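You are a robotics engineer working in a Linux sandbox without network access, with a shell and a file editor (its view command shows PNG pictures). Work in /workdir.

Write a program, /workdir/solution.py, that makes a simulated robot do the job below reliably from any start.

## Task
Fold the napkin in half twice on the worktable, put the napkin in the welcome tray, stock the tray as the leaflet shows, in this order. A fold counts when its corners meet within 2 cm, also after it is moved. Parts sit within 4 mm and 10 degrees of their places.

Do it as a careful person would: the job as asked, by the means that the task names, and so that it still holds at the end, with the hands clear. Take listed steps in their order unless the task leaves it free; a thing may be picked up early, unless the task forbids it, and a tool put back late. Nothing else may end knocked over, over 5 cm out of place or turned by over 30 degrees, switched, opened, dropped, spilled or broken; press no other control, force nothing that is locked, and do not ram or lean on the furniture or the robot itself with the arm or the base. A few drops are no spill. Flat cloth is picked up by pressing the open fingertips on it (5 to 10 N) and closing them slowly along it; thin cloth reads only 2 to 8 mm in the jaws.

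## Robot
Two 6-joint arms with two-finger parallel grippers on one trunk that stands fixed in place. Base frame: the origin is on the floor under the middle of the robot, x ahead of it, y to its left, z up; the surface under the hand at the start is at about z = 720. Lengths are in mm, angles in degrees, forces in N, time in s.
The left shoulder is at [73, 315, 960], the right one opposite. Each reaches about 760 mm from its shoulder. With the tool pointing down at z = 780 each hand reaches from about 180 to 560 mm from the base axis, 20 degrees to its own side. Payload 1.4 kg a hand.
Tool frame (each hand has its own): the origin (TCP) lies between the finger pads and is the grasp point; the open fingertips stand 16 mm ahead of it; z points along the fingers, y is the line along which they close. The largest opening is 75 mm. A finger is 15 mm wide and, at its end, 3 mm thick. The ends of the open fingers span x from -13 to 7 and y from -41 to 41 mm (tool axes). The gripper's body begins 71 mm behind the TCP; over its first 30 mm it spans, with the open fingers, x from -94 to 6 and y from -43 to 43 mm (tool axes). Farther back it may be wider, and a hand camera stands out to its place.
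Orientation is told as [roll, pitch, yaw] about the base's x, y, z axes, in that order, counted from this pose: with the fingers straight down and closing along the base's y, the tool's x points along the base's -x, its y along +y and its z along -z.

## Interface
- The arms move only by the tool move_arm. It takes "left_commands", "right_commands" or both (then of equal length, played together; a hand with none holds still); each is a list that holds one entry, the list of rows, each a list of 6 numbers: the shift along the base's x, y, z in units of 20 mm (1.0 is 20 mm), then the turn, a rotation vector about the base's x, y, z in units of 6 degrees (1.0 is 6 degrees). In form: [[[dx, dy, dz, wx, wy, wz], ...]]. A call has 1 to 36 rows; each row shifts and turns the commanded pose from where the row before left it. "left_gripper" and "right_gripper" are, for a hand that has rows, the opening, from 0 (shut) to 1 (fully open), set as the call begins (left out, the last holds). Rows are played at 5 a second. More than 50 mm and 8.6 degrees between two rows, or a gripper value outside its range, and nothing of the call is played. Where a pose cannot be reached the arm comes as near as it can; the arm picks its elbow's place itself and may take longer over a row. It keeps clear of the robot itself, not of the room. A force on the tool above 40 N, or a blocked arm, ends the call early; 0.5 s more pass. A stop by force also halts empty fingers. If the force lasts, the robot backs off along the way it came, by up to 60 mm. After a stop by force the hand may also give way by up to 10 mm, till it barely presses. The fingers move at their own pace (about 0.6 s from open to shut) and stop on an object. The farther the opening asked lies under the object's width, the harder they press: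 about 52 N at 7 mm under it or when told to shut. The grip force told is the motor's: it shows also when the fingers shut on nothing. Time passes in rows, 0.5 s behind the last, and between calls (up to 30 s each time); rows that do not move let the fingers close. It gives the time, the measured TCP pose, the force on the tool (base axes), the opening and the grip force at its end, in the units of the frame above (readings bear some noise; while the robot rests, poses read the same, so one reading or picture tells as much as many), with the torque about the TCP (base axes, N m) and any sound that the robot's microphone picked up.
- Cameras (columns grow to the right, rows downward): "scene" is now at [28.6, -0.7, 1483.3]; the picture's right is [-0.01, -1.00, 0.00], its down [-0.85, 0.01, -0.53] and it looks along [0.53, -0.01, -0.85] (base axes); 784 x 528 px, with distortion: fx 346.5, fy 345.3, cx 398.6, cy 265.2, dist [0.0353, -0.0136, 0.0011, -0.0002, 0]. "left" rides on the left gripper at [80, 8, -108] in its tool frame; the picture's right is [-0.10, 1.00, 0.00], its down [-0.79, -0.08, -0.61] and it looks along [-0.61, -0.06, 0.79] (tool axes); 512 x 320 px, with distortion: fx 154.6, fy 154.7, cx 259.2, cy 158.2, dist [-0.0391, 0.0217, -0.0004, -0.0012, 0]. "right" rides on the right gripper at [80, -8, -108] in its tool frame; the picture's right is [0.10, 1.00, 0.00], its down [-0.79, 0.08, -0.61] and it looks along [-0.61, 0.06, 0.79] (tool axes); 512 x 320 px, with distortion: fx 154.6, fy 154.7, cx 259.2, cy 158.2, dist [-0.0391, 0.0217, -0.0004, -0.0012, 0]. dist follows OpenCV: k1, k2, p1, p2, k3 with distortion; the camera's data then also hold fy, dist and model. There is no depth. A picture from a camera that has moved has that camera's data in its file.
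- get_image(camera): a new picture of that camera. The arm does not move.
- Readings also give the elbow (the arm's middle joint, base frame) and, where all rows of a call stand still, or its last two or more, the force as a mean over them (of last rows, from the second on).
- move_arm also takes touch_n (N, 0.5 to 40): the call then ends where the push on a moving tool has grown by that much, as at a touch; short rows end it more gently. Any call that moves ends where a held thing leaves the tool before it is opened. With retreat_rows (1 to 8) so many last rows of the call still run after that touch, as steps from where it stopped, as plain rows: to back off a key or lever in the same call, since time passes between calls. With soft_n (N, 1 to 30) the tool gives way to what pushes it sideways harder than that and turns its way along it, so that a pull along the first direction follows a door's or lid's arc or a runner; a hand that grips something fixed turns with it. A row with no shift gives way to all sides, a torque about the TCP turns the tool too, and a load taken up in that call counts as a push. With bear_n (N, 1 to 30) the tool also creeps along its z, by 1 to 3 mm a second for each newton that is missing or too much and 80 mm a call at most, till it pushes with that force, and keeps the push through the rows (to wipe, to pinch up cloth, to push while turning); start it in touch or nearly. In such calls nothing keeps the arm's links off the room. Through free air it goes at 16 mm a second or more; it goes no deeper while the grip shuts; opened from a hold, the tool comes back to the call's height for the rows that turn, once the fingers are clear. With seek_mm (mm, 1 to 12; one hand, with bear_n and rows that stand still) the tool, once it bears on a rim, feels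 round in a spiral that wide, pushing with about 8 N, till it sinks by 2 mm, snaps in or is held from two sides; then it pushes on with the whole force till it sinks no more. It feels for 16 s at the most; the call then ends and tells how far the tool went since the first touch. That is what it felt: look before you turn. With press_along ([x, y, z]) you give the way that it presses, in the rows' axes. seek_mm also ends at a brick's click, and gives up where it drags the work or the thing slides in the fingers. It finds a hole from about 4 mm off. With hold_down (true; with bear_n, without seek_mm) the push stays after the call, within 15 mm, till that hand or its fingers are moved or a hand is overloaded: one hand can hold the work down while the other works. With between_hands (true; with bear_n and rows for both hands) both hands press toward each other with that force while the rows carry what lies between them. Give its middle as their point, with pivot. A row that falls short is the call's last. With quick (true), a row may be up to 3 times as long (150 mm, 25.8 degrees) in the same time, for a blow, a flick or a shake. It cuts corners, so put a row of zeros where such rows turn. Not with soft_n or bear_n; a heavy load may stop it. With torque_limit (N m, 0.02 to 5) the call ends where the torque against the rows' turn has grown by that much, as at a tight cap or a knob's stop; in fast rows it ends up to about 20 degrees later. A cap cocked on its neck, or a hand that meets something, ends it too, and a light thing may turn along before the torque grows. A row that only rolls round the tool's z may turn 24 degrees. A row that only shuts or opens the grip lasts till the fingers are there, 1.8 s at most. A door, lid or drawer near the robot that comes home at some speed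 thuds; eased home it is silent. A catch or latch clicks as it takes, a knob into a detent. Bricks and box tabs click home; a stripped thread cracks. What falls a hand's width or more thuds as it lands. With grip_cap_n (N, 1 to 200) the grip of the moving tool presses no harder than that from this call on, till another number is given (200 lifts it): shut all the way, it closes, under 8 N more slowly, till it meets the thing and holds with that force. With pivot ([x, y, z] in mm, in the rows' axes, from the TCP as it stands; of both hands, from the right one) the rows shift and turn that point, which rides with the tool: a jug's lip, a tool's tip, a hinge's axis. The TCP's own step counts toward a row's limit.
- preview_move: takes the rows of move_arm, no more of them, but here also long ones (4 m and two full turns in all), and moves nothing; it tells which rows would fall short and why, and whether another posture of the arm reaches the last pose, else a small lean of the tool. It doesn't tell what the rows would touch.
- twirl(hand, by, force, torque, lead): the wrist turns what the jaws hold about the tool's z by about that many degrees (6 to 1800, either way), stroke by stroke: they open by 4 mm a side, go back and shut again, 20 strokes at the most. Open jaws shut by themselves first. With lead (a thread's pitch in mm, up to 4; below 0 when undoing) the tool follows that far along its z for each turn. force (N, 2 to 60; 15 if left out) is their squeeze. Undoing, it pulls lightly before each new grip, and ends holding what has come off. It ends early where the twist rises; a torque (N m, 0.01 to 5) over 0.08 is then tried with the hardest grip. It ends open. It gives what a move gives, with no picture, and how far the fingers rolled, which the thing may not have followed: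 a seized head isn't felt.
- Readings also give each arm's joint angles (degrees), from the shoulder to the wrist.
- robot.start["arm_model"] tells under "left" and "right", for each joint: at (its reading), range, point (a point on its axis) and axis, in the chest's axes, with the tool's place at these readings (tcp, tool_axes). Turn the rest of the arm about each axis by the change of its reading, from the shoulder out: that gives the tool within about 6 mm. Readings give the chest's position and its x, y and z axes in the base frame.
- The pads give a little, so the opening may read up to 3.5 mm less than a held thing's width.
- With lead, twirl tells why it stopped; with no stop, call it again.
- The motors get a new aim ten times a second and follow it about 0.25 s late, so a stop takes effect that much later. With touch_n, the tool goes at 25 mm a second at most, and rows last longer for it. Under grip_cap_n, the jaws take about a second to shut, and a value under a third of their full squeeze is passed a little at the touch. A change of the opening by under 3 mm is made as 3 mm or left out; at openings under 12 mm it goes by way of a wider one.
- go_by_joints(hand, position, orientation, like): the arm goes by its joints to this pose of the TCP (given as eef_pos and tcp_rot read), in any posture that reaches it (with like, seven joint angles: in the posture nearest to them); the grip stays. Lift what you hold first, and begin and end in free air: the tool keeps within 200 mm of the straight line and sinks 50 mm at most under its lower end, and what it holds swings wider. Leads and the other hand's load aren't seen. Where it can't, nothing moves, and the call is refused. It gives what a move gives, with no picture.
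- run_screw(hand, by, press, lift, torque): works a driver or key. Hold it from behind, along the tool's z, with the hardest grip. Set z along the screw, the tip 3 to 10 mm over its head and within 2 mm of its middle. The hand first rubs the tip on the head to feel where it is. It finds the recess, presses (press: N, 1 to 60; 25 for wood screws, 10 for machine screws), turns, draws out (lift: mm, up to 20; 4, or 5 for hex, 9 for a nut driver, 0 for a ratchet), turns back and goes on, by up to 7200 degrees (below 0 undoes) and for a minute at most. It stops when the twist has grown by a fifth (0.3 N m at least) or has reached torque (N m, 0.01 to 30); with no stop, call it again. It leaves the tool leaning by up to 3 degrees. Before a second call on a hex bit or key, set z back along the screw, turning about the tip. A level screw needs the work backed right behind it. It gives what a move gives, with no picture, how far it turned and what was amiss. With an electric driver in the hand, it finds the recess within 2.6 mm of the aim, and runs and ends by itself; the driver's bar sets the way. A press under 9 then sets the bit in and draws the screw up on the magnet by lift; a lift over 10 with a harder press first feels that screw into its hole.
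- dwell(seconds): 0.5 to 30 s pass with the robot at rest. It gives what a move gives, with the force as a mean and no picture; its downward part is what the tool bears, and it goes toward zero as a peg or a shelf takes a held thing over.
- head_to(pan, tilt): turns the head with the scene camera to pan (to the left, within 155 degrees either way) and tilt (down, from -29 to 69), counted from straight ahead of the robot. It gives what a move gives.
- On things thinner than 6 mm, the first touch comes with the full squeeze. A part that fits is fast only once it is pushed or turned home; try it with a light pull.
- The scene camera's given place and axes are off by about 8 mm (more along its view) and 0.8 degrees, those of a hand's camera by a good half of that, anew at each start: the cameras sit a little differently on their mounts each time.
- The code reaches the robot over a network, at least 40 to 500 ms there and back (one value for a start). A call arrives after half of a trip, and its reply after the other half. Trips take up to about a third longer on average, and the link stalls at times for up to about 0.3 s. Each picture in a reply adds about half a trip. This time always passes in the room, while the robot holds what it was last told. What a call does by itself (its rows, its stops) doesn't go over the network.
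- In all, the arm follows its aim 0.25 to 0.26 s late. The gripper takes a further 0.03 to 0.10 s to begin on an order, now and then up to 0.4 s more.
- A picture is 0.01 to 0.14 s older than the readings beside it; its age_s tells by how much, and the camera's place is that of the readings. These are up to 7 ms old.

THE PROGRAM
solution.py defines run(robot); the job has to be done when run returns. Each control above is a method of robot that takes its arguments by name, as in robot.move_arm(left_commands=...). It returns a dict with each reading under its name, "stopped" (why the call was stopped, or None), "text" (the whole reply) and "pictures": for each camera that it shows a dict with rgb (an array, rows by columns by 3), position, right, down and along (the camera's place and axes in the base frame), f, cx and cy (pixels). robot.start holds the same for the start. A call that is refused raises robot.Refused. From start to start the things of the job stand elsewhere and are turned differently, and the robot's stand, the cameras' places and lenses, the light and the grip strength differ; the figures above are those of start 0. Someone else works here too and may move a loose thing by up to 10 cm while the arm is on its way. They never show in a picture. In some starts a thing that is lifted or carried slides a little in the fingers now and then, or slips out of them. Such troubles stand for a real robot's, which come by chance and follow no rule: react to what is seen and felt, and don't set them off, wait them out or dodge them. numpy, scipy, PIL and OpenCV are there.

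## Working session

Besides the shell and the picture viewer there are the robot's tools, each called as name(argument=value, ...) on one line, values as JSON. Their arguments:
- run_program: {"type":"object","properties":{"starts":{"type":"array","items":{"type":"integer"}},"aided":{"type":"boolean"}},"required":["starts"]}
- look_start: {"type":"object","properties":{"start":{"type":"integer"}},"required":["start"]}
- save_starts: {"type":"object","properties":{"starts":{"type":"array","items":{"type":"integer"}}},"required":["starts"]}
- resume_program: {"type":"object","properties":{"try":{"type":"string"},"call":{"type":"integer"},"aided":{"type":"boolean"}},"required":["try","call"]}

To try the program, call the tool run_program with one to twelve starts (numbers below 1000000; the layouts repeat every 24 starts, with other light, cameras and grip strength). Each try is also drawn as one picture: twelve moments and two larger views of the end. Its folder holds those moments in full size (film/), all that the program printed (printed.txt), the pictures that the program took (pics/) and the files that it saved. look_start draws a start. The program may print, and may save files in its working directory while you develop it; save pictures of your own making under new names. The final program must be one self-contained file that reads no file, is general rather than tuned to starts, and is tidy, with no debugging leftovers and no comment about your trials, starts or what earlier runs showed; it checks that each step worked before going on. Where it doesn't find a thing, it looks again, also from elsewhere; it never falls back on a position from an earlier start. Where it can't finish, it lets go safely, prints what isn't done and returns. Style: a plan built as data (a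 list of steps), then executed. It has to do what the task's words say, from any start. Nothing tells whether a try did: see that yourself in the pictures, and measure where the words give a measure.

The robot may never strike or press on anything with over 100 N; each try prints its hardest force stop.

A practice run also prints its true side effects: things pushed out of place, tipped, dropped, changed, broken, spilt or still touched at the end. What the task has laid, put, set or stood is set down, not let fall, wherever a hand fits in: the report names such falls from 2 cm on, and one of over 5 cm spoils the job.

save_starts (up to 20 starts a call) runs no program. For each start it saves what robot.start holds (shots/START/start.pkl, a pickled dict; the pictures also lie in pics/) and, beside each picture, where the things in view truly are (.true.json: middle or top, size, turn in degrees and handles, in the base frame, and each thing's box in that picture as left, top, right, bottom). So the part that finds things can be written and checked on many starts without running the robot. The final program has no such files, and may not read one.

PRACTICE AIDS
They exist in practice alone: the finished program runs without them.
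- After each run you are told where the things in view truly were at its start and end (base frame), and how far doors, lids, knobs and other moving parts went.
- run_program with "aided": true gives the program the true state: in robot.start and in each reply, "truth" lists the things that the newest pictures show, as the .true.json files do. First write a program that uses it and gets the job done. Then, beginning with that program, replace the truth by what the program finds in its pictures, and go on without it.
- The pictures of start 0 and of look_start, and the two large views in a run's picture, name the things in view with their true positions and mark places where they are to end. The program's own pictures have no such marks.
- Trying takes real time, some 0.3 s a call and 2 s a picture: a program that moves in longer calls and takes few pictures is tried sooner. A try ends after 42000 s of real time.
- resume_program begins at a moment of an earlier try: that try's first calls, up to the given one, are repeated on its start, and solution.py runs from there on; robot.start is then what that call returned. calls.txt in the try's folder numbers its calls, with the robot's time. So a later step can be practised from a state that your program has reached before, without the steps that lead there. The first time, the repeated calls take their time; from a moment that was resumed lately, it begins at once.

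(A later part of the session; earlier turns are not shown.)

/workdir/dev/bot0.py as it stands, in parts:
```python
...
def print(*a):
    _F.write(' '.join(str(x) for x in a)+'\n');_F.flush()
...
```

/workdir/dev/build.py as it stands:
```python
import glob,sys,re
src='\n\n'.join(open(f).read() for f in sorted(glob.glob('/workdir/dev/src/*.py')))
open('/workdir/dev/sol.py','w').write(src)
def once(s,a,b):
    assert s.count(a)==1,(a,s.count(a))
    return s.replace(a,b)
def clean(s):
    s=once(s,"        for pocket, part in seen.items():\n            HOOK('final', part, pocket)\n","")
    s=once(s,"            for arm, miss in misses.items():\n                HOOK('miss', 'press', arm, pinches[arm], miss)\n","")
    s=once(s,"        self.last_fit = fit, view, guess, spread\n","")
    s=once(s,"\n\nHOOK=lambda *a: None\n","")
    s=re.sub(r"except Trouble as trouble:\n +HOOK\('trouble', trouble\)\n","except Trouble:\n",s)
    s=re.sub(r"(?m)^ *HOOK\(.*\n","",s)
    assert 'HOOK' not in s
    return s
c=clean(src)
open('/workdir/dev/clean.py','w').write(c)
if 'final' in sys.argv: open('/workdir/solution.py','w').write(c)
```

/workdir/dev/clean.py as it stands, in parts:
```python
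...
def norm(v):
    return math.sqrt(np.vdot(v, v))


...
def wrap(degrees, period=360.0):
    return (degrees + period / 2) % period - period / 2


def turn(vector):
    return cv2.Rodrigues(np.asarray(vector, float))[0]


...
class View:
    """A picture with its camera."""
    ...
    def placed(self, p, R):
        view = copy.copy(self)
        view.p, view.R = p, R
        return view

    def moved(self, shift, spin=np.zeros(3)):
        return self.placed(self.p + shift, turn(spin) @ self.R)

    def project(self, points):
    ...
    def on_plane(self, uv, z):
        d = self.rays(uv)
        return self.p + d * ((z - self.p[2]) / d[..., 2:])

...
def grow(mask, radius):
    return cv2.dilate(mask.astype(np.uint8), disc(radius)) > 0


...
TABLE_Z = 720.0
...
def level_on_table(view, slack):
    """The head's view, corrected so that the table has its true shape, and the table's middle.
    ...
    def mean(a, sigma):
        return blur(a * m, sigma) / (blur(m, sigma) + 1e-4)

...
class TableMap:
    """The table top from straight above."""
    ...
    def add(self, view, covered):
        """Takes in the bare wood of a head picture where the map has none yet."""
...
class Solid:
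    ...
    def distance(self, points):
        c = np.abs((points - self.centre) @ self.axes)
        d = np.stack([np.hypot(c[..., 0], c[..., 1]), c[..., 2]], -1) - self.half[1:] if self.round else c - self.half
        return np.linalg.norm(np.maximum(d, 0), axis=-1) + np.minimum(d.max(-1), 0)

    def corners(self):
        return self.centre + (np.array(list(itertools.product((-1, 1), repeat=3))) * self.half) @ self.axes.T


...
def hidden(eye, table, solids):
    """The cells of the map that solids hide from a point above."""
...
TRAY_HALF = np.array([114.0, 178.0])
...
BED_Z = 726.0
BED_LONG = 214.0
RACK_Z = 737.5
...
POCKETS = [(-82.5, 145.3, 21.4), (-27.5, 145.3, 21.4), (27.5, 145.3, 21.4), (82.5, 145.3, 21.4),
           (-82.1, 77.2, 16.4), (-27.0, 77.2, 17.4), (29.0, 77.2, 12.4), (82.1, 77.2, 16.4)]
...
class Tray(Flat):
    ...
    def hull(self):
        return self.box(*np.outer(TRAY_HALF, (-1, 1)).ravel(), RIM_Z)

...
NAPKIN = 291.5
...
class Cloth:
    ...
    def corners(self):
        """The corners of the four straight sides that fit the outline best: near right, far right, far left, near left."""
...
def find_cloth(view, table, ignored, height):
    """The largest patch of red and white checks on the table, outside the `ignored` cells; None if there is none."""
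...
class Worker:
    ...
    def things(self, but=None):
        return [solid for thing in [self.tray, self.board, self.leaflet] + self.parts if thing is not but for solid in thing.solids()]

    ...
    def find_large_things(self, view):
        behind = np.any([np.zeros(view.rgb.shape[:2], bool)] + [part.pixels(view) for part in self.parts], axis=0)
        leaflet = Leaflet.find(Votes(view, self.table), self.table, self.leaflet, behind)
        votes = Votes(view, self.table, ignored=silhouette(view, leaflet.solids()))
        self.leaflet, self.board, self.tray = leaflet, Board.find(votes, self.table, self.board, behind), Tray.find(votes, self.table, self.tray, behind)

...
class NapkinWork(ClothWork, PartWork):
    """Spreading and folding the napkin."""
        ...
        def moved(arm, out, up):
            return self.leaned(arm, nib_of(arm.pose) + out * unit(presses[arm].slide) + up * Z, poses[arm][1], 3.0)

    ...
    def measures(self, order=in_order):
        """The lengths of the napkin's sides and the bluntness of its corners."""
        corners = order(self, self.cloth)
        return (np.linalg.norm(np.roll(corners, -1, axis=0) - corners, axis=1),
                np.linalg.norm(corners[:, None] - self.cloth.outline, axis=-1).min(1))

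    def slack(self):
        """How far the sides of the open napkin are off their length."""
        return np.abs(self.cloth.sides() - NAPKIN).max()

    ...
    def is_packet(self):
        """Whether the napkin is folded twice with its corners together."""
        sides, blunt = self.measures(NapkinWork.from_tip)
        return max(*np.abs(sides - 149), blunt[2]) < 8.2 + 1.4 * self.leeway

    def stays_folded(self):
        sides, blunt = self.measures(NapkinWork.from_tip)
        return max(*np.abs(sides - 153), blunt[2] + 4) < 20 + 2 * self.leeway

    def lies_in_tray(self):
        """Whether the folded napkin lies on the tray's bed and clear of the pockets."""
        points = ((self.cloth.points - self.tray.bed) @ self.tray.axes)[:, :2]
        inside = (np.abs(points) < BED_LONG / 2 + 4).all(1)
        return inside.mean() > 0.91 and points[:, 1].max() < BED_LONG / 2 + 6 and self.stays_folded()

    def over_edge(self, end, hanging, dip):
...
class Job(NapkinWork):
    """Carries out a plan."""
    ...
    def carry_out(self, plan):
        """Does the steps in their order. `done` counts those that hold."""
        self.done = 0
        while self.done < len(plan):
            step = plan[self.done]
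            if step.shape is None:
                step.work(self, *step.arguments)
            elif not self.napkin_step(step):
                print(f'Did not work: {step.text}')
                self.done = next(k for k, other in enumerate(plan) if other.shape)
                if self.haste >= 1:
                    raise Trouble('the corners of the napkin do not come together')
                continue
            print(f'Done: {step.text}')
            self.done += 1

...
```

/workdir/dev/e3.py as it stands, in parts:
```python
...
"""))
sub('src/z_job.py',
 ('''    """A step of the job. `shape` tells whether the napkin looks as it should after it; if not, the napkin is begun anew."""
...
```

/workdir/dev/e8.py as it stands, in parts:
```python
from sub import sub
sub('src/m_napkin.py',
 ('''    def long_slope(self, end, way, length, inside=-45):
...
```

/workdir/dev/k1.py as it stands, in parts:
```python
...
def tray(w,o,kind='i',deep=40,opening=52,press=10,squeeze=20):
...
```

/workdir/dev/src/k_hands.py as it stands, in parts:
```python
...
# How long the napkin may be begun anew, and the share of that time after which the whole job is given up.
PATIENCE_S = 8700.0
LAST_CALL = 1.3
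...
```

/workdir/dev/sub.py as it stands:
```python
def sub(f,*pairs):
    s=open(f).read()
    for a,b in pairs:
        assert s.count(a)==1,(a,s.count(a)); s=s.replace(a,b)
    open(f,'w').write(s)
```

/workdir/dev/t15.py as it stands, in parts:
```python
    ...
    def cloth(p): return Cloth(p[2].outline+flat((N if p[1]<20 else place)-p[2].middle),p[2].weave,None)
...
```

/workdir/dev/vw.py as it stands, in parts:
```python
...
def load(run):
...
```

View /workdir/runs/135_start1252/film.png

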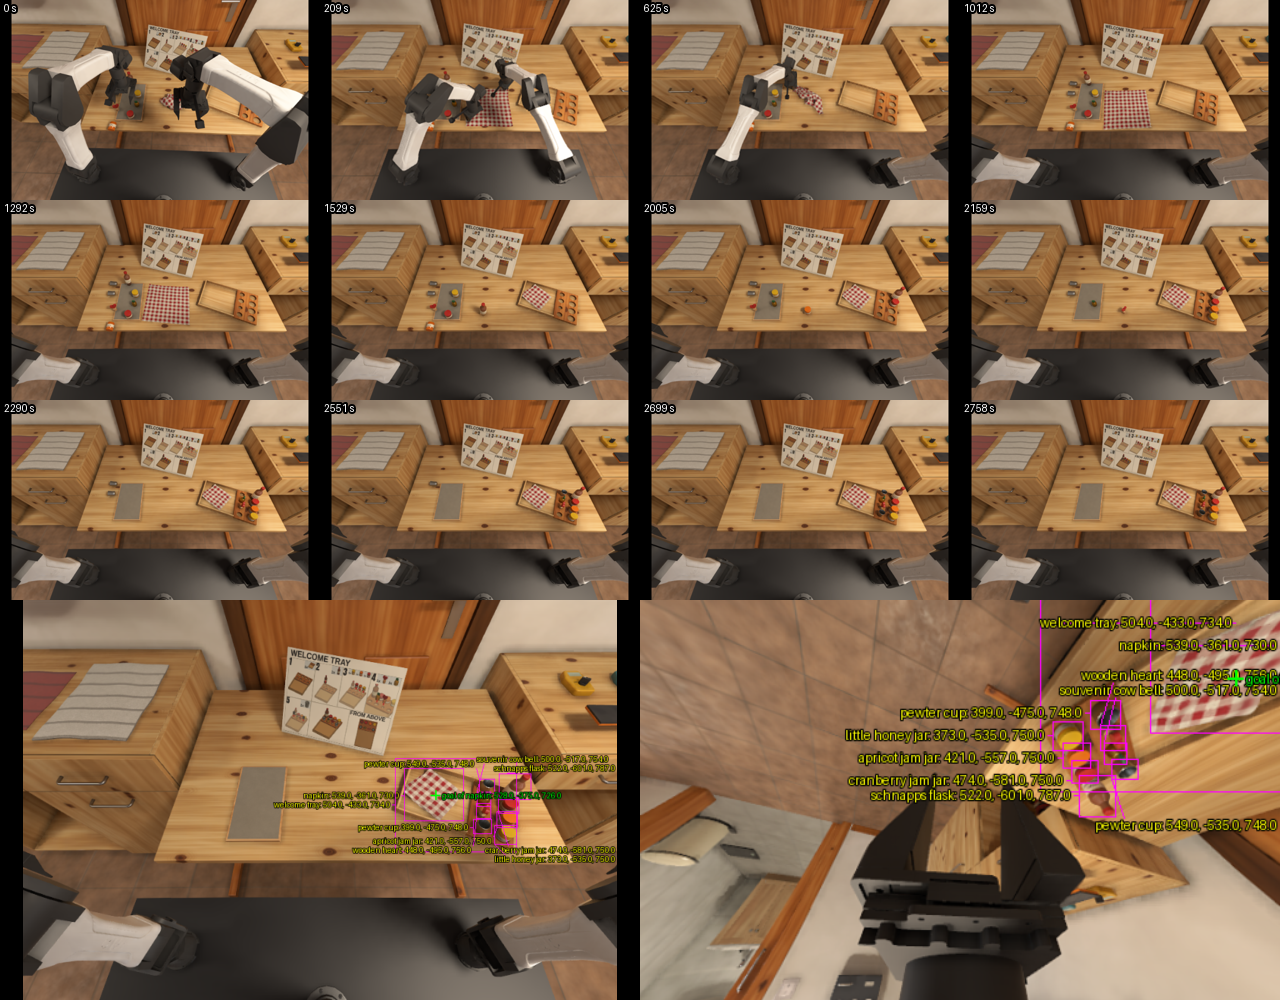

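```bash
cd /workdir/dev && cat > t250.py <<'EOF'
import sys,glob,json
from clean import *
from PIL import Image
cv2.setNumThreads(1)
def V(f): return View(dict(json.load(open(f[:-3]+'json')),rgb=np.array(Image.open(f).convert('RGB'))))
for s in sys.argv[1:]:
    F=sorted(glob.glob(f'/workdir/runs/135_start{s}/pics/*_scene.png'),key=lambda f:int(f.split('/')[-1].split('_')[0]))[1:]
    w=Job.__new__(Job); w.tray=w.board=w.leaflet=w.cloth=None; w.loose=[]; w.seated={}
    w.head,mid=level_on_table(V(F[0]),80); w.table=TableMap(mid); w.table.add(w.head,w.table.known); w.find_large_things(w.head)
    ig=grow(hidden(w.head.p,w.table,w.things(w.tray)),1); n=0; seq=[]
    for f in F:
        v=V(f).placed(w.head.p,w.head.R); c=find_cloth(v,w.table,ig,TABLE_Z+3)
        if not c: continue
        intray=w.tray.hull.distance(c.middle+Z)<0
        if intray:
            n+=1; w.find_large_things(v); c=find_cloth(v,w.table,ig,BED_Z+3)
        w.cloth=c; a=c.area/NAPKIN**2; K=c.corners()
        w.grips=[K[np.argmin(K[:,1])] if intray else K[np.argmax(K[:,0]-K[:,1])]]
        S,B=w.measures(NapkinWork.from_tip)
        seq.append(f'{a*100:.0f}'+(f'/{w.slack():.0f}' if a>.9 else ''))
        if intray or .2<a<.34 and abs(S-150).max()<32:
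            P=((c.points-w.tray.bed)@w.tray.axes)[:,:2]
            print(s,f.split('/')[-1][:-10],'TRAY' if intray else 'pack',S.round(),B.round(),round(max(*abs(S-149),B[2]),1),*((round((abs(P)<BED_LONG/2+4).all(1).mean(),3),round(P[:,1].max()-BED_LONG/2)) if intray else ()),flush=True)
        if n>=(4 if s=='1256' else 1): break
    if s in('1248','1251','1255','1258'): print(s,' '.join(seq),flush=True)
EOF
export OMP_NUM_THREADS=1 OPENBLAS_NUM_THREADS=1
timeout 130 python t250.py 1252 1249 1256 1251 1253 1250 > /tmp/a.txt 2>&1 & timeout 130 python t250.py 1258 1259 1257 1254 1248 1255 > /tmp/b.txt 2>&1; wait; cat /tmp/a.txt /tmp/b.txt | cut -c1-600
```

```text
1252 004 pack [136. 149. 162. 159.] [54.  7. 34.  9.] 33.6
1252 035 pack [138. 148. 161. 164.] [56.  6. 33.  8.] 33.1
1252 302 pack [140. 166. 153. 151.] [ 7.  5. 19.  8.] 19.2
1252 303 pack [140. 165. 154. 151.] [ 6.  6. 20.  8.] 19.5
1252 678 pack [143. 157. 155. 153.] [3. 0. 8. 3.] 8.2
1252 697 TRAY [141. 158. 165. 155.] [ 5.  1. 15.  5.] 15.8 1.0 -29
1249 263 pack [139. 170. 155. 146.] [ 5.  5. 22.  7.] 21.6
1249 264 pack [139. 170. 155. 146.] [ 5.  5. 22.  7.] 21.9
1249 277 pack [142. 166. 151. 148.] [ 5.  6. 18.  8.] 17.6
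1249 1003 pack [145. 167. 152. 149.] [ 5.  7. 17.  7.] 18.0
1249 1004 pack [146. 167. 151. 149.] [ 5.  7. 17.  6.] 17.7
1249 1018 pack [147. 168. 150. 147.] [ 6.  8. 17.  5.] 18.8
1249 1293 pack [142. 163. 151. 141.] [ 3.  3. 19.  5.] 19.3
1249 1294 pack [143. 163. 150. 141.] [ 3.  3. 17.  5.] 17.4
1249 1570 pack [142. 154. 158. 150.] [ 4.  6.  7. 16.] 9.2
1249 1589 TRAY [138. 167. 150. 146.] [ 9.  4. 20.  8.] 19.6 1.0 -33
1256 666 pack [140. 167. 147. 155.] [9. 5. 9. 9.] 18.3
1256 667 pack [139. 167. 148. 155.] [9. 5. 8. 9.] 18.1
1256 1039 pack [144. 169. 150. 148.] [ 3.  4. 13.  6.] 19.6
1256 1040 pack [144. 169. 150. 148.] [ 3.  4. 13.  7.] 19.7
1256 1155 pack [180. 144. 146. 170.] [9. 6. 1. 2.] 30.9
1256 1621 pack [143. 153. 145. 150.] [2. 6. 7. 6.] 6.8
1256 1639 TRAY [142. 156. 152. 148.] [9. 8. 7. 8.] 7.5 0.987 15
1256 1640 TRAY [142. 157. 152. 148.] [9. 7. 8. 9.] 8.1 0.988 15
1256 1641 TRAY [142. 156. 153. 148.] [9. 7. 8. 8.] 8.4 0.987 15
1256 1642 TRAY [142. 157. 153. 147.] [ 9.  8. 10.  9.] 10.0 0.987 15
1251 240 pack [140. 153. 145. 148.] [5. 6. 5. 5.] 9.5
1251 241 pack [140. 154. 145. 148.] [5. 5. 5. 4.] 9.2
1251 670 pack [138. 160. 158. 140.] [ 7.  3. 17.  6.] 16.9
1251 671 pack [137. 161. 159. 138.] [ 5.  3. 19.  6.] 18.6
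1251 20 20 20 81 92/19 97/11 97/8 98/6 98/5 99/4 99/4 50 50 25 25 28 27 63 91/22 96/12 96/15 97/8 89 92/35 92/30 94/19 97/15 97/18 97/14 79 78 81 87 94/16 96/8 98/7 97/6 98/7 50 51 26 26 35 41 83 92/17 87 59 90 87 81 82 86 87 81 87 88 86 89 74 82 81 67 66 74 82 81 83 88 76 82 74 82 76 16 51 89 94/19 86 86 86
1253 423 pack [143. 151. 157. 149.] [ 9.  5.  4. 13.] 8.5
1253 424 pack [143. 150. 158. 150.] [ 9.  4.  5. 13.] 8.8
1253 652 pack [142. 155. 153. 148.] [6. 6. 7. 5.] 6.9
1253 669 TRAY [143. 158. 153. 152.] [3. 9. 6. 4.] 8.6 0.997 -8
1250 004 pack [164. 135. 160. 181.] [76.  3. 31. 10.] 32.0
1250 579 pack [140. 154. 158. 156.] [11.  2. 12. 11.] 11.8
1250 580 pack [140. 154. 158. 156.] [11.  2. 12. 11.] 11.9
1250 593 pack [141. 153. 156. 157.] [10.  3. 13. 13.] 12.5
1250 969 pack [143. 152. 157. 156.] [ 4.  1. 12. 11.] 11.7
1250 970 pack [143. 152. 157. 157.] [ 4.  2. 12. 10.] 11.9
1250 1444 pack [146. 155. 149. 153.] [4. 1. 9. 7.] 8.9
1250 1460 TRAY [146. 162. 151. 155.] [7. 2. 9. 7.] 13.3 1.0 -17
1258 020 pack [141. 140. 160. 160.] [53.  4. 30. 10.] 30.3
1258 1234 pack [145. 169. 147. 157.] [ 6.  5. 18. 10.] 19.8
1258 1235 pack [145. 169. 147. 157.] [ 7.  4. 18. 10.] 19.9
1258 20 20 20 78 77 84 67 72 71 73 70 73 73 73 73 70 71 73 74 63 66 41 63 71 75 78 30 38 72 75 79 82 91/30 92/30 74 74 75 61 57 56 43 41 72 79 85 89 94/16 93/18 90 90/27 94/16 95/13 95/12 97/9 97/8 94/17 97/12 92/20 94/18 96/17 97/9 97/7 98/9 96/9 96/9 51 49 27 27 31 57 85 96/11 95/13 93/19 90 79 80 81 81 81 81
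1259 240 pack [142. 164. 162. 148.] [ 5.  7. 23.  6.] 22.8
1259 241 pack [142. 163. 161. 148.] [ 5.  6. 22.  6.] 22.1
1259 256 pack [144. 161. 158. 149.] [ 5.  5. 20.  6.] 19.8
1259 271 pack [142. 163. 158. 146.] [ 2.  6. 19.  6.] 19.3
1259 665 pack [138. 169. 164. 146.] [ 3.  3. 23.  3.] 23.1
1259 666 pack [138. 170. 164. 145.] [ 2.  2. 23.  2.] 23.5
1259 1495 pack [146. 144. 143. 152.] [4. 2. 3. 4.] 6.1
1259 1514 TRAY [140. 151. 150. 150.] [7. 2. 7. 3.] 9.0 1.0 -41
1257 272 pack [141. 149. 155. 148.] [8. 3. 8. 6.] 8.4
1257 273 pack [140. 149. 154. 147.] [7. 5. 9. 5.] 8.9
1257 685 pack [142. 157. 157. 154.] [ 5.  6. 13.  8.] 12.7
1257 686 pack [142. 156. 157. 153.] [ 5.  7. 12.  9.] 12.3
1257 969 pack [141. 154. 150. 153.] [11.  4.  3.  7.] 7.7
1257 987 TRAY [137. 157. 154. 154.] [10.  4. 10.  9.] 11.9 1.0 -8
1254 351 pack [144. 158. 158. 156.] [ 7.  5. 18.  9.] 18.0
1254 352 pack [144. 157. 157. 156.] [ 7.  5. 17. 10.] 17.2
1254 366 pack [145. 157. 154. 156.] [ 7.  6. 18.  9.] 17.7
1254 651 pack [145. 158. 155. 172.] [10.  7. 14. 18.] 23.5
1254 652 pack [145. 159. 153. 172.] [10.  8. 14. 19.] 23.2
1254 983 pack [146. 159. 156. 148.] [ 8.  9. 15.  6.] 14.9
1254 984 pack [146. 159. 156. 148.] [ 7.  9. 16.  6.] 15.9
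1254 1433 pack [139. 154. 148. 149.] [5. 4. 7. 7.] 9.9
1254 1452 TRAY [142. 149. 153. 145.] [4. 5. 5. 5.] 7.2 1.0 -6
1248 275 pack [139. 155. 148. 144.] [7. 4. 8. 6.] 10.5
1248 276 pack [138. 155. 148. 145.] [8. 5. 8. 6.] 10.6
1248 602 pack [142. 162. 151. 153.] [ 5.  4. 10.  7.] 13.3
1248 603 pack [142. 163. 151. 152.] [ 5.  4. 10.  8.] 14.0
1248 983 pack [142. 152. 150. 151.] [ 2.  0. 10.  7.] 10.1
1248 984 pack [142. 151. 149. 151.] [ 2.  0. 10.  7.] 9.8
1248 1532 pack [144. 168. 151. 152.] [ 4.  2. 15.  9.] 19.2
1248 1533 pack [143. 168. 151. 152.] [ 3.  2. 14.  9.] 18.8
1248 20 20 20 66 63 64 89 92/19 98/9 97/8 98/8 98/7 98/7 50 49 25 25 33 41 84 78 76 72 78 93/23 97/14 98/6 99/5 98/5 99/5 99/4 100/3 51 50 27 27 33 58 16 47 87 92/29 96/11 97/6 97/9 97/7 96/15 97/11 97/9 97/9 97/8 98/7 98/7 98/7 50 49 26 26 29 69 77 74 92/21 96/8 97/6 95/7 94/15 96/7 98/9 98/10 98/5 98/9 94/16 95/12 97/6 97/8 94/21 97/8 99/4 99/5 95/17 95/12 97/7 98/6 98/6 98/6 98/6 51 51 27 27 43 54 54 54
1255 242 pack [142. 161. 148. 148.] [10.  7. 10.  7.] 12.3
1255 243 pack [142. 161. 148. 148.] [10.  7. 10.  7.] 11.8
1255 500 pack [138. 150. 150. 152.] [9. 4. 5. 8.] 11.0
1255 501 pack [138. 150. 149. 151.] [10.  4.  6.  7.] 10.5
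1255 513 pack [140. 148. 146. 153.] [9. 5. 4. 8.] 9.0
1255 529 pack [153. 149. 178. 153.] [22. 15. 11. 17.] 29.3
1255 908 pack [149. 169. 155. 155.] [ 3.  7. 22. 11.] 21.8
1255 909 pack [150. 170. 155. 154.] [ 3.  7. 21. 10.] 21.4
1255 20 20 20 20 20 59 74 92/30 95/17 99/4 99/4 52 52 26 26 33 46 90 86 90/31 96/9 97/7 98/8 97/10 98/4 98/4 50 50 25 25 25 30 33 40 37 91/25 95/19 96/17 97/17 96/15 97/15 97/15 92/25 94/12 91/21 88 94/19 98/9 98/5 98/5 51 50 29 29 33 19 63 65 74 69 72 74 77 78 72 90/28 80 82 86 88 88 82 82 74 80 73 60 58 26 26 26 26
```

```bash
cd /workdir/dev && python - <<'EOF'
from clean import *
D={1249:([[417,-273,729],[424,-281,736],[427,-281,738],[437,-285,734]],(464,-378,-89),[(611,-293),(611,-349),(609,-404),(610,-458),(543,-458),(539,-294),(542,-351),(544,-406)],(-89,-89)),
1250:([[596,-153,743],[600,-157,727],[586,-153,728],[594,-155,733]],(565,-314,158),[(586,-482),(532,-460),(482,-439),(434,-418),(460,-355),(609,-418),(558,-397),(507,-376)],(-17,163)),
1252:([[536,-263,741],[557,-271,740],[557,-271,743],[538,-263,736]],(504,-433,157),[(522,-601),(474,-581),(421,-557),(373,-535),(549,-535),(399,-475),(500,-517),(448,-495)],(-25,-24)),
1253:([[481,-181,727],[488,-180,727],[489,-177,738],[488,-176,731]],(488,-342,180),[(573,-489),(518,-487),(460,-487),(408,-487),(570,-419),(408,-421),(515,-418),(460,-421)],(2,9)),
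1254:([[528,-261,730],[538,-265,727],[530,-267,739],[523,-266,732]],(500,-328,31),[(354,-247),(401,-216),(448,-190),(497,-161),(390,-303),(530,-219),(438,-275),(484,-247)],(-149,-149)),
1257:([[451,-449,740],[452,-449,729],[449,-448,730],[446,-451,738]],(505,-509,-18),[(473,-345),(525,-362),(577,-380),(628,-396),(608,-461),(452,-409),(504,-428),(557,-445)],(161,161)),
1259:([[532,-372,727],[523,-381,739],[530,-369,733],[531,-368,727]],(469,-385,9),[(364,-253),(420,-244),(471,-236),(528,-229),(376,-320),(539,-296),(431,-311),(484,-303)],(-170,-172))}
P=np.array(POCKETS)[:,:2]
for s,(C,(x,y,a),Q,T) in D.items():
    C=np.array(C); R=turn(np.radians(a)*Z)[:2,:2]; q=(np.array(Q)-[x,y])@R
    print(s,'corners',np.linalg.norm(C[:,None]-C,axis=-1).max().round(1),'parts',np.linalg.norm(q[:,None]-P,axis=-1).min(1).round(1),'turn',[round(wrap(t-a,180)) for t in T])
EOF
```

```text
1249 corners 23.9 parts [3.2 2.4 1.3 0.7 0.8 0.9 1.9 2.3] turn [0, 0]
1250 corners 18.0 parts [2.6 4.2 3.1 0.2 0.2 3.6 3.4 2.5] turn [5, 5]
1252 corners 22.6 parts [2.3 3.8 1.4 1.8 1.2 3.1 2.7 2.4] turn [-2, -1]
1253 corners 14.2 parts [3.  2.5 0.6 2.5 0.2 2.8 1.2 2.1] turn [2, 9]
1254 corners 15.8 parts [1.1 1.7 1.  1.1 1.1 0.8 1.2 1.1] turn [0, 0]
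1257 corners 11.0 parts [1.6 1.3 1.2 0.5 1.1 1.7 1.1 0.7] turn [-1, -1]
1259 corners 19.4 parts [1.6 2.  2.7 0.5 1.6 1.  2.1 2. ] turn [1, -1]
```

```bash
cd /workdir/dev; grep -h "RES tray" /workdir/runs/133_*/log.txt | uniq | cut -d']' -f2- | cut -c1-120; python -c "
from clean import *
print(POCKETS,BED_LONG,TRAY_HALF,RACK_Z)"; grep -n "def bed" -A3 clean.py; grep -n "class Cloth:" -A16 clean.py | cut -c1-160; grep -n "    def \(on_\|hit\|meet\|at_\|rays\|to_\)" -A5 src/a_geometry.py | cut -c1-150 | tail -12
```

```text
 RES tray True 62 [151. 151. 154. 154.] [ 9.  6.  8. 12.] [102.  95.]
 RES tray True 24 [154. 169. 151. 146.] [ 3.  8. 17.  5.] [ 89. 101.]
 RES tray True 19 [158. 156. 143. 146.] [10. 12.  4.  4.] [ 90. 105.]
 RES tray False 30 [140. 180. 154. 152.] [ 6. 10. 20.  8.] [108. 130.]
 RES tray True 21 [141. 166. 160. 150.] [12.  6. 14. 10.] [ 84. 109.]
 RES tray False 16 [145. 141. 162. 157.] [ 7.  5. 12.  3.] [109. 137.]
 RES tray False 17 [142. 171. 150. 144.] [ 9. 15. 19.  8.] [134. 108.]
 RES tray False 27 [149. 172. 160. 153.] [ 5. 10. 18.  3.] [119. 100.]
 RES tray False 14 [134. 166. 155. 153.] [ 4. 12. 11.  6.] [ 99. 145.]
 RES tray True 12 [143. 162. 150. 151.] [ 9.  2.  6. 11.] [82. 98.]
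 RES tray False 18 [148. 158. 155. 149.] [5. 1. 4. 4.] [ 95. 116.]
 RES tray False 17 [141. 153. 155. 147.] [7. 3. 7. 3.] [ 92. 125.]
 RES tray True 35 [136. 159. 156. 151.] [10.  4. 14.  8.] [94. 89.]
 RES tray False 32 [151. 173. 167. 150.] [ 7.  8. 23. 14.] [ 90. 111.]
[(-82.5, 145.3, 21.4), (-27.5, 145.3, 21.4), (27.5, 145.3, 21.4), (82.5, 145.3, 21.4), (-82.1, 77.2, 16.4), (-27.0, 77.2, 17.4), (29.0, 77.2, 12.4), (82.1, 77.2, 16.4)] 214.0 [114. 178.] 737.5
1241:    def bed(self):
1242-        return self.at(0, RACK_START - BED_LONG / 2, BED_Z)
1243-
1244-    @property
1473:class Cloth:
1474-    """The napkin's outline on the table, counter-clockwise, a point every two millimetres.
1475-
1476-    `weave` holds, for each point, four times the direction of the checks beside it as a complex number.
1477-    `redness` is the pattern at the `points` inside the outline.
1478-    """
1479-    outline: np.ndarray
1480-    weave: np.ndarray
1481-    points: np.ndarray
1482-    redness: np.ndarray
1483-
1484-    def phase(self, point, across):
1485-        """How far a point lies beyond the middle of the nearest red stripe, counted along `across`."""
1486-        d = self.points - point
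1487-        weights = np.exp(-(d @ across / 20) ** 2 / 2 - (d @ np.cross(Z, across) / 25) ** 2 / 2)
1488-        return -np.angle((weights * self.redness) @ np.exp(2j * np.pi * (d @ across) / CHECK)) * CHECK / (2 * np.pi)
1489-
197:    def rays(self, uv):
198-        uv = np.asarray(uv, float)
199-        n = cv2.undistortPointsIter(uv.reshape(-1, 1, 2), self.K, self.dist, None, None, (3, 20, 1e-6)).reshape(-1, 2)
200-        return (np.c_[n, np.ones(len(n))] @ self.R.T).reshape(uv.shape[:-1] + (3,))
201-
202:    def on_plane(self, uv, z):
203-        d = self.rays(uv)
204-        return self.p + d * ((z - self.p[2]) / d[..., 2:])
205-
206-    def shows(self, uv, pad=2):
207-        h, w = self.rgb.shape[:2]
```

```bash
cd /workdir/dev && cp /workdir/solution.py solution_run135.py && python - <<'EOF'
from sub import sub
sub('src/k_hands.py',("PATIENCE_S = 8700.0","PATIENCE_S = 30000.0"))
sub('src/m_napkin.py',
('''        """Whether the napkin is folded twice with its corners together."""''','''        """Whether the napkin is folded twice with its corners together. The side that runs round the second fold is shorter."""'''),
("max(*np.abs(sides - 149), blunt[2]) < 8.2","max(*np.abs(sides - [145, 149, 149, 149]), blunt[2]) < 8.2"),
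("""    def stays_folded(self):
""","""    def stays_folded(self):
        \"\"\"Whether the corners are still together after the folded napkin has been moved.\"\"\"
"""),
("max(*np.abs(sides - 153), blunt[2] + 4) < 20 + 2 * self.leeway","max(*np.abs(sides - 150), blunt[2] + 4) < 17 + 1.4 * self.leeway"),
("""        points = ((self.cloth.points - self.tray.bed) @ self.tray.axes)[:, :2]
        inside = (np.abs(points) < BED_LONG / 2 + 4).all(1)
        return inside.mean() > 0.91 and points[:, 1].max() < BED_LONG / 2 + 6 and self.stays_folded()
""","""        pixels = self.head.project(self.cloth.points)
        on_bed, on_rack = ((self.head.on_plane(pixels, z + 3) - self.tray.bed) @ self.tray.axes for z in (BED_Z, RACK_Z))
        inside = (np.abs(on_bed[:, :2]) < BED_LONG / 2 + 4).all(1)
        return inside.mean() > 0.91 and on_rack[:, 1].max() < BED_LONG / 2 + 12 and self.stays_folded()
"""))
sub('src/z_job.py',("'the corners of the napkin do not come together'","'the time for the napkin is up'"))
s=open('t250.py').read()
s=s.replace("round(max(*abs(S-149),B[2]),1),","(w.lies_in_tray() if intray else w.is_packet()),").replace("w.loose=[];","w.loose=[]; w.begun=time.time();").replace("    if s in(","    if 0 and s in(").replace("4 if s=='1256' else 1","1")
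open('t251.py','w').write(s)
EOF
python build.py
export OMP_NUM_THREADS=1 OPENBLAS_NUM_THREADS=1
timeout 130 python t251.py 1252 1249 1256 1251 1253 1250 > /tmp/a.txt 2>&1 & timeout 130 python t251.py 1259 1257 1254 1248 1255 > /tmp/b.txt 2>&1; wait; cat /tmp/a.txt /tmp/b.txt | grep -v "pack.*False" | cut -c1-200
(timeout 80 python mn.py 5 | sed 's/ gap .*//' | cut -c1-200 | tail -8) & timeout 80 python mp.py 5 | sed 's/ gap .*//' | cut -c1-300; wait; diff solution_run135.py clean.py
```

```text
1252 678 pack [143. 157. 155. 153.] [3. 0. 8. 3.] True
1252 697 TRAY [141. 158. 165. 155.] [ 5.  1. 15.  5.] False 1.0 -29
1249 1589 TRAY [138. 167. 150. 146.] [ 9.  4. 20.  8.] False 1.0 -33
1256 1621 pack [143. 153. 145. 150.] [2. 6. 7. 6.] True
1256 1639 TRAY [142. 156. 152. 148.] [9. 8. 7. 8.] True 0.987 15
1251 240 pack [140. 153. 145. 148.] [5. 6. 5. 5.] True
1251 241 pack [140. 154. 145. 148.] [5. 5. 5. 4.] True
1253 652 pack [142. 155. 153. 148.] [6. 6. 7. 5.] True
1253 669 TRAY [143. 158. 153. 152.] [3. 9. 6. 4.] True 0.997 -8
1250 1460 TRAY [146. 162. 151. 155.] [7. 2. 9. 7.] True 1.0 -17
1259 1495 pack [146. 144. 143. 152.] [4. 2. 3. 4.] True
1259 1514 TRAY [140. 151. 150. 150.] [7. 2. 7. 3.] True 1.0 -41
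1257 272 pack [141. 149. 155. 148.] [8. 3. 8. 6.] True
1257 969 pack [141. 154. 150. 153.] [11.  4.  3.  7.] True
1257 987 TRAY [137. 157. 154. 154.] [10.  4. 10.  9.] True 1.0 -8
1254 1433 pack [139. 154. 148. 149.] [5. 4. 7. 7.] True
1254 1452 TRAY [142. 149. 153. 145.] [4. 5. 5. 5.] True 1.0 -6
1248 275 pack [139. 155. 148. 144.] [7. 4. 8. 6.] True
1248 276 pack [138. 155. 148. 145.] [8. 5. 8. 6.] True
1255 500 pack [138. 150. 150. 152.] [9. 4. 5. 8.] True
1255 501 pack [138. 150. 149. 151.] [10.  4.  6.  7.] True
1255 513 pack [140. 148. 146. 153.] [9. 5. 4. 8.] True
5: cpu 11 lay2@[568.  20.] | lay2e@[497.   5.] | swivel -95 | lay2e@[472.   0.] | [35, 35] | tray lean 5 way -56 askew -11
5: cpu 6+18 fits 1.00 0.95 0.75 flask~:l10>L c1 | cranb:l-10>S c1 | apric~:l-39>S c6 3s | honey~:l30>L c2 3s | heart~:l1>L c1 4s | bell:l-5>S c0 | cup:l-0>S c0 | cup~:l-36>S c3 | look11111111 lev 80
1633c1633
< PATIENCE_S = 8700.0
---
> PATIENCE_S = 30000.0
3005c3005
<         """Whether the napkin is folded twice with its corners together."""
---
>         """Whether the napkin is folded twice with its corners together. The side that runs round the second fold is shorter."""
3007c3007
<         return max(*np.abs(sides - 149), blunt[2]) < 8.2 + 1.4 * self.leeway
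---
>         return max(*np.abs(sides - [145, 149, 149, 149]), blunt[2]) < 8.2 + 1.4 * self.leeway
3009a3010
>         """Whether the corners are still together after the folded napkin has been moved."""
3011c3012
<         return max(*np.abs(sides - 153), blunt[2] + 4) < 20 + 2 * self.leeway
---
>         return max(*np.abs(sides - 150), blunt[2] + 4) < 17 + 1.4 * self.leeway
3015,3017c3016,3019
<         points = ((self.cloth.points - self.tray.bed) @ self.tray.axes)[:, :2]
<         inside = (np.abs(points) < BED_LONG / 2 + 4).all(1)
<         return inside.mean() > 0.91 and points[:, 1].max() < BED_LONG / 2 + 6 and self.stays_folded()
---
>         pixels = self.head.project(self.cloth.points)
>         on_bed, on_rack = ((self.head.on_plane(pixels, z + 3) - self.tray.bed) @ self.tray.axes for z in (BED_Z, RACK_Z))
>         inside = (np.abs(on_bed[:, :2]) < BED_LONG / 2 + 4).all(1)
>         return inside.mean() > 0.91 and on_rack[:, 1].max() < BED_LONG / 2 + 12 and self.stays_folded()
3235c3237
<                     raise Trouble('the corners of the napkin do not come together')
---
>                     raise Trouble('the time for the napkin is up')
```

```bash
cd /workdir/dev && python build.py final && cd /tmp && python -c "
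import importlib.util as u,sys
s=u.spec_from_file_location('solution','/workdir/solution.py'); m=u.module_from_spec(s); sys.modules['solution']=m; s.loader.exec_module(m)
print([p.text for p in m.PLAN], m.PATIENCE_S)"; grep -nE "HOOK|truth|pickle|[^_]open\(|sys\.|/workdir|imwrite|trial" /workdir/solution.py | head; grep -c "" /workdir/solution.py
```

```text
['find the things on the table', 'make room beside the tray', 'spread the napkin', 'fold the napkin in half', 'turn the napkin', 'fold the napkin in half again', 'put the napkin in the tray', 'set the flask in the tray', 'set the jars in the tray', 'set the heart and the bell in the tray', 'set the cups in the tray', 'check the parts in the tray', 'leave the tray where it stood'] 30000.0
3274
```

View /workdir/runs/135_start1253/film.png

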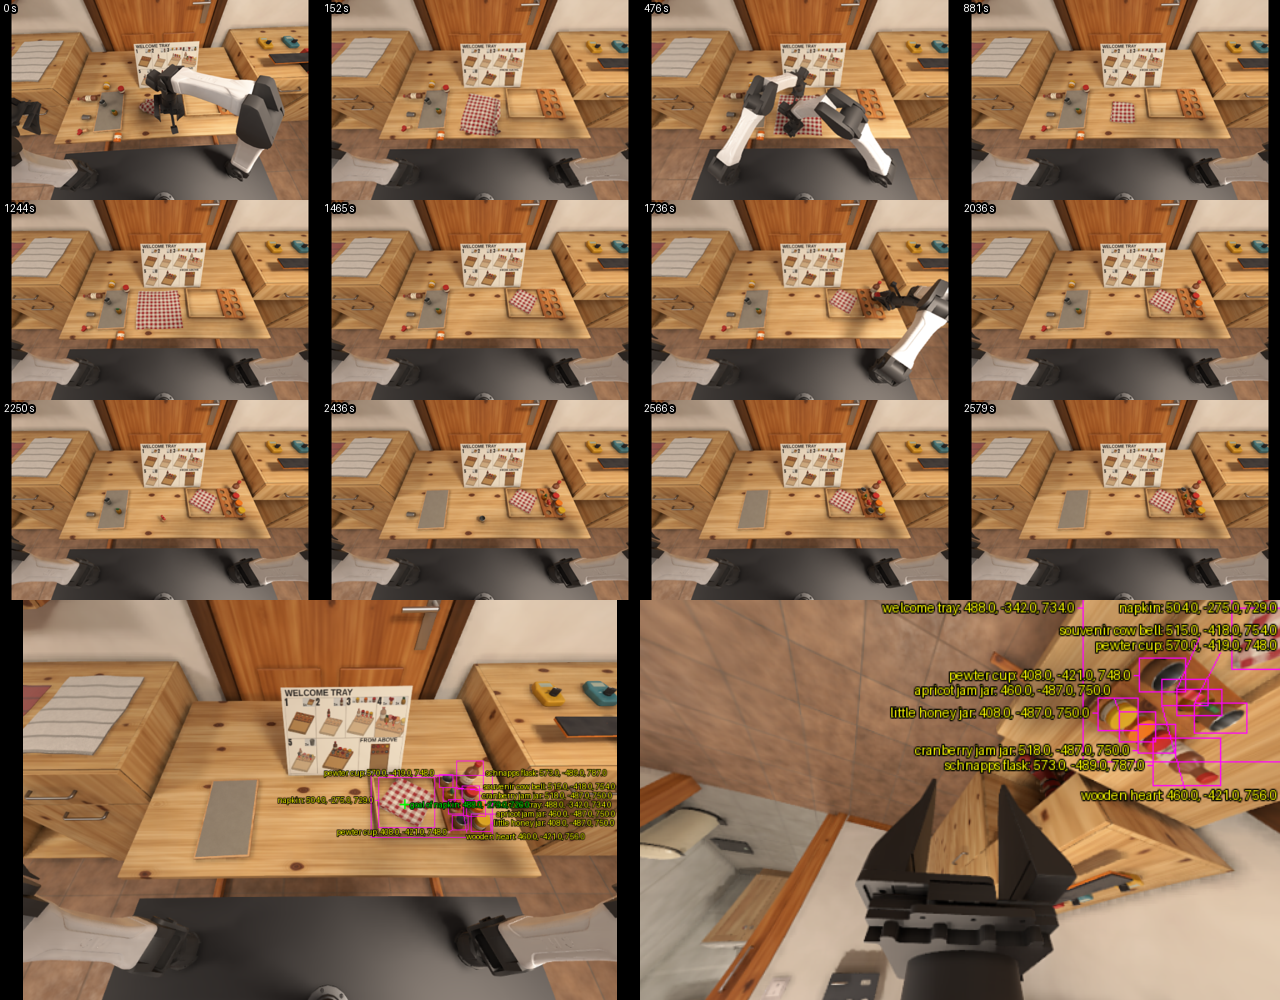

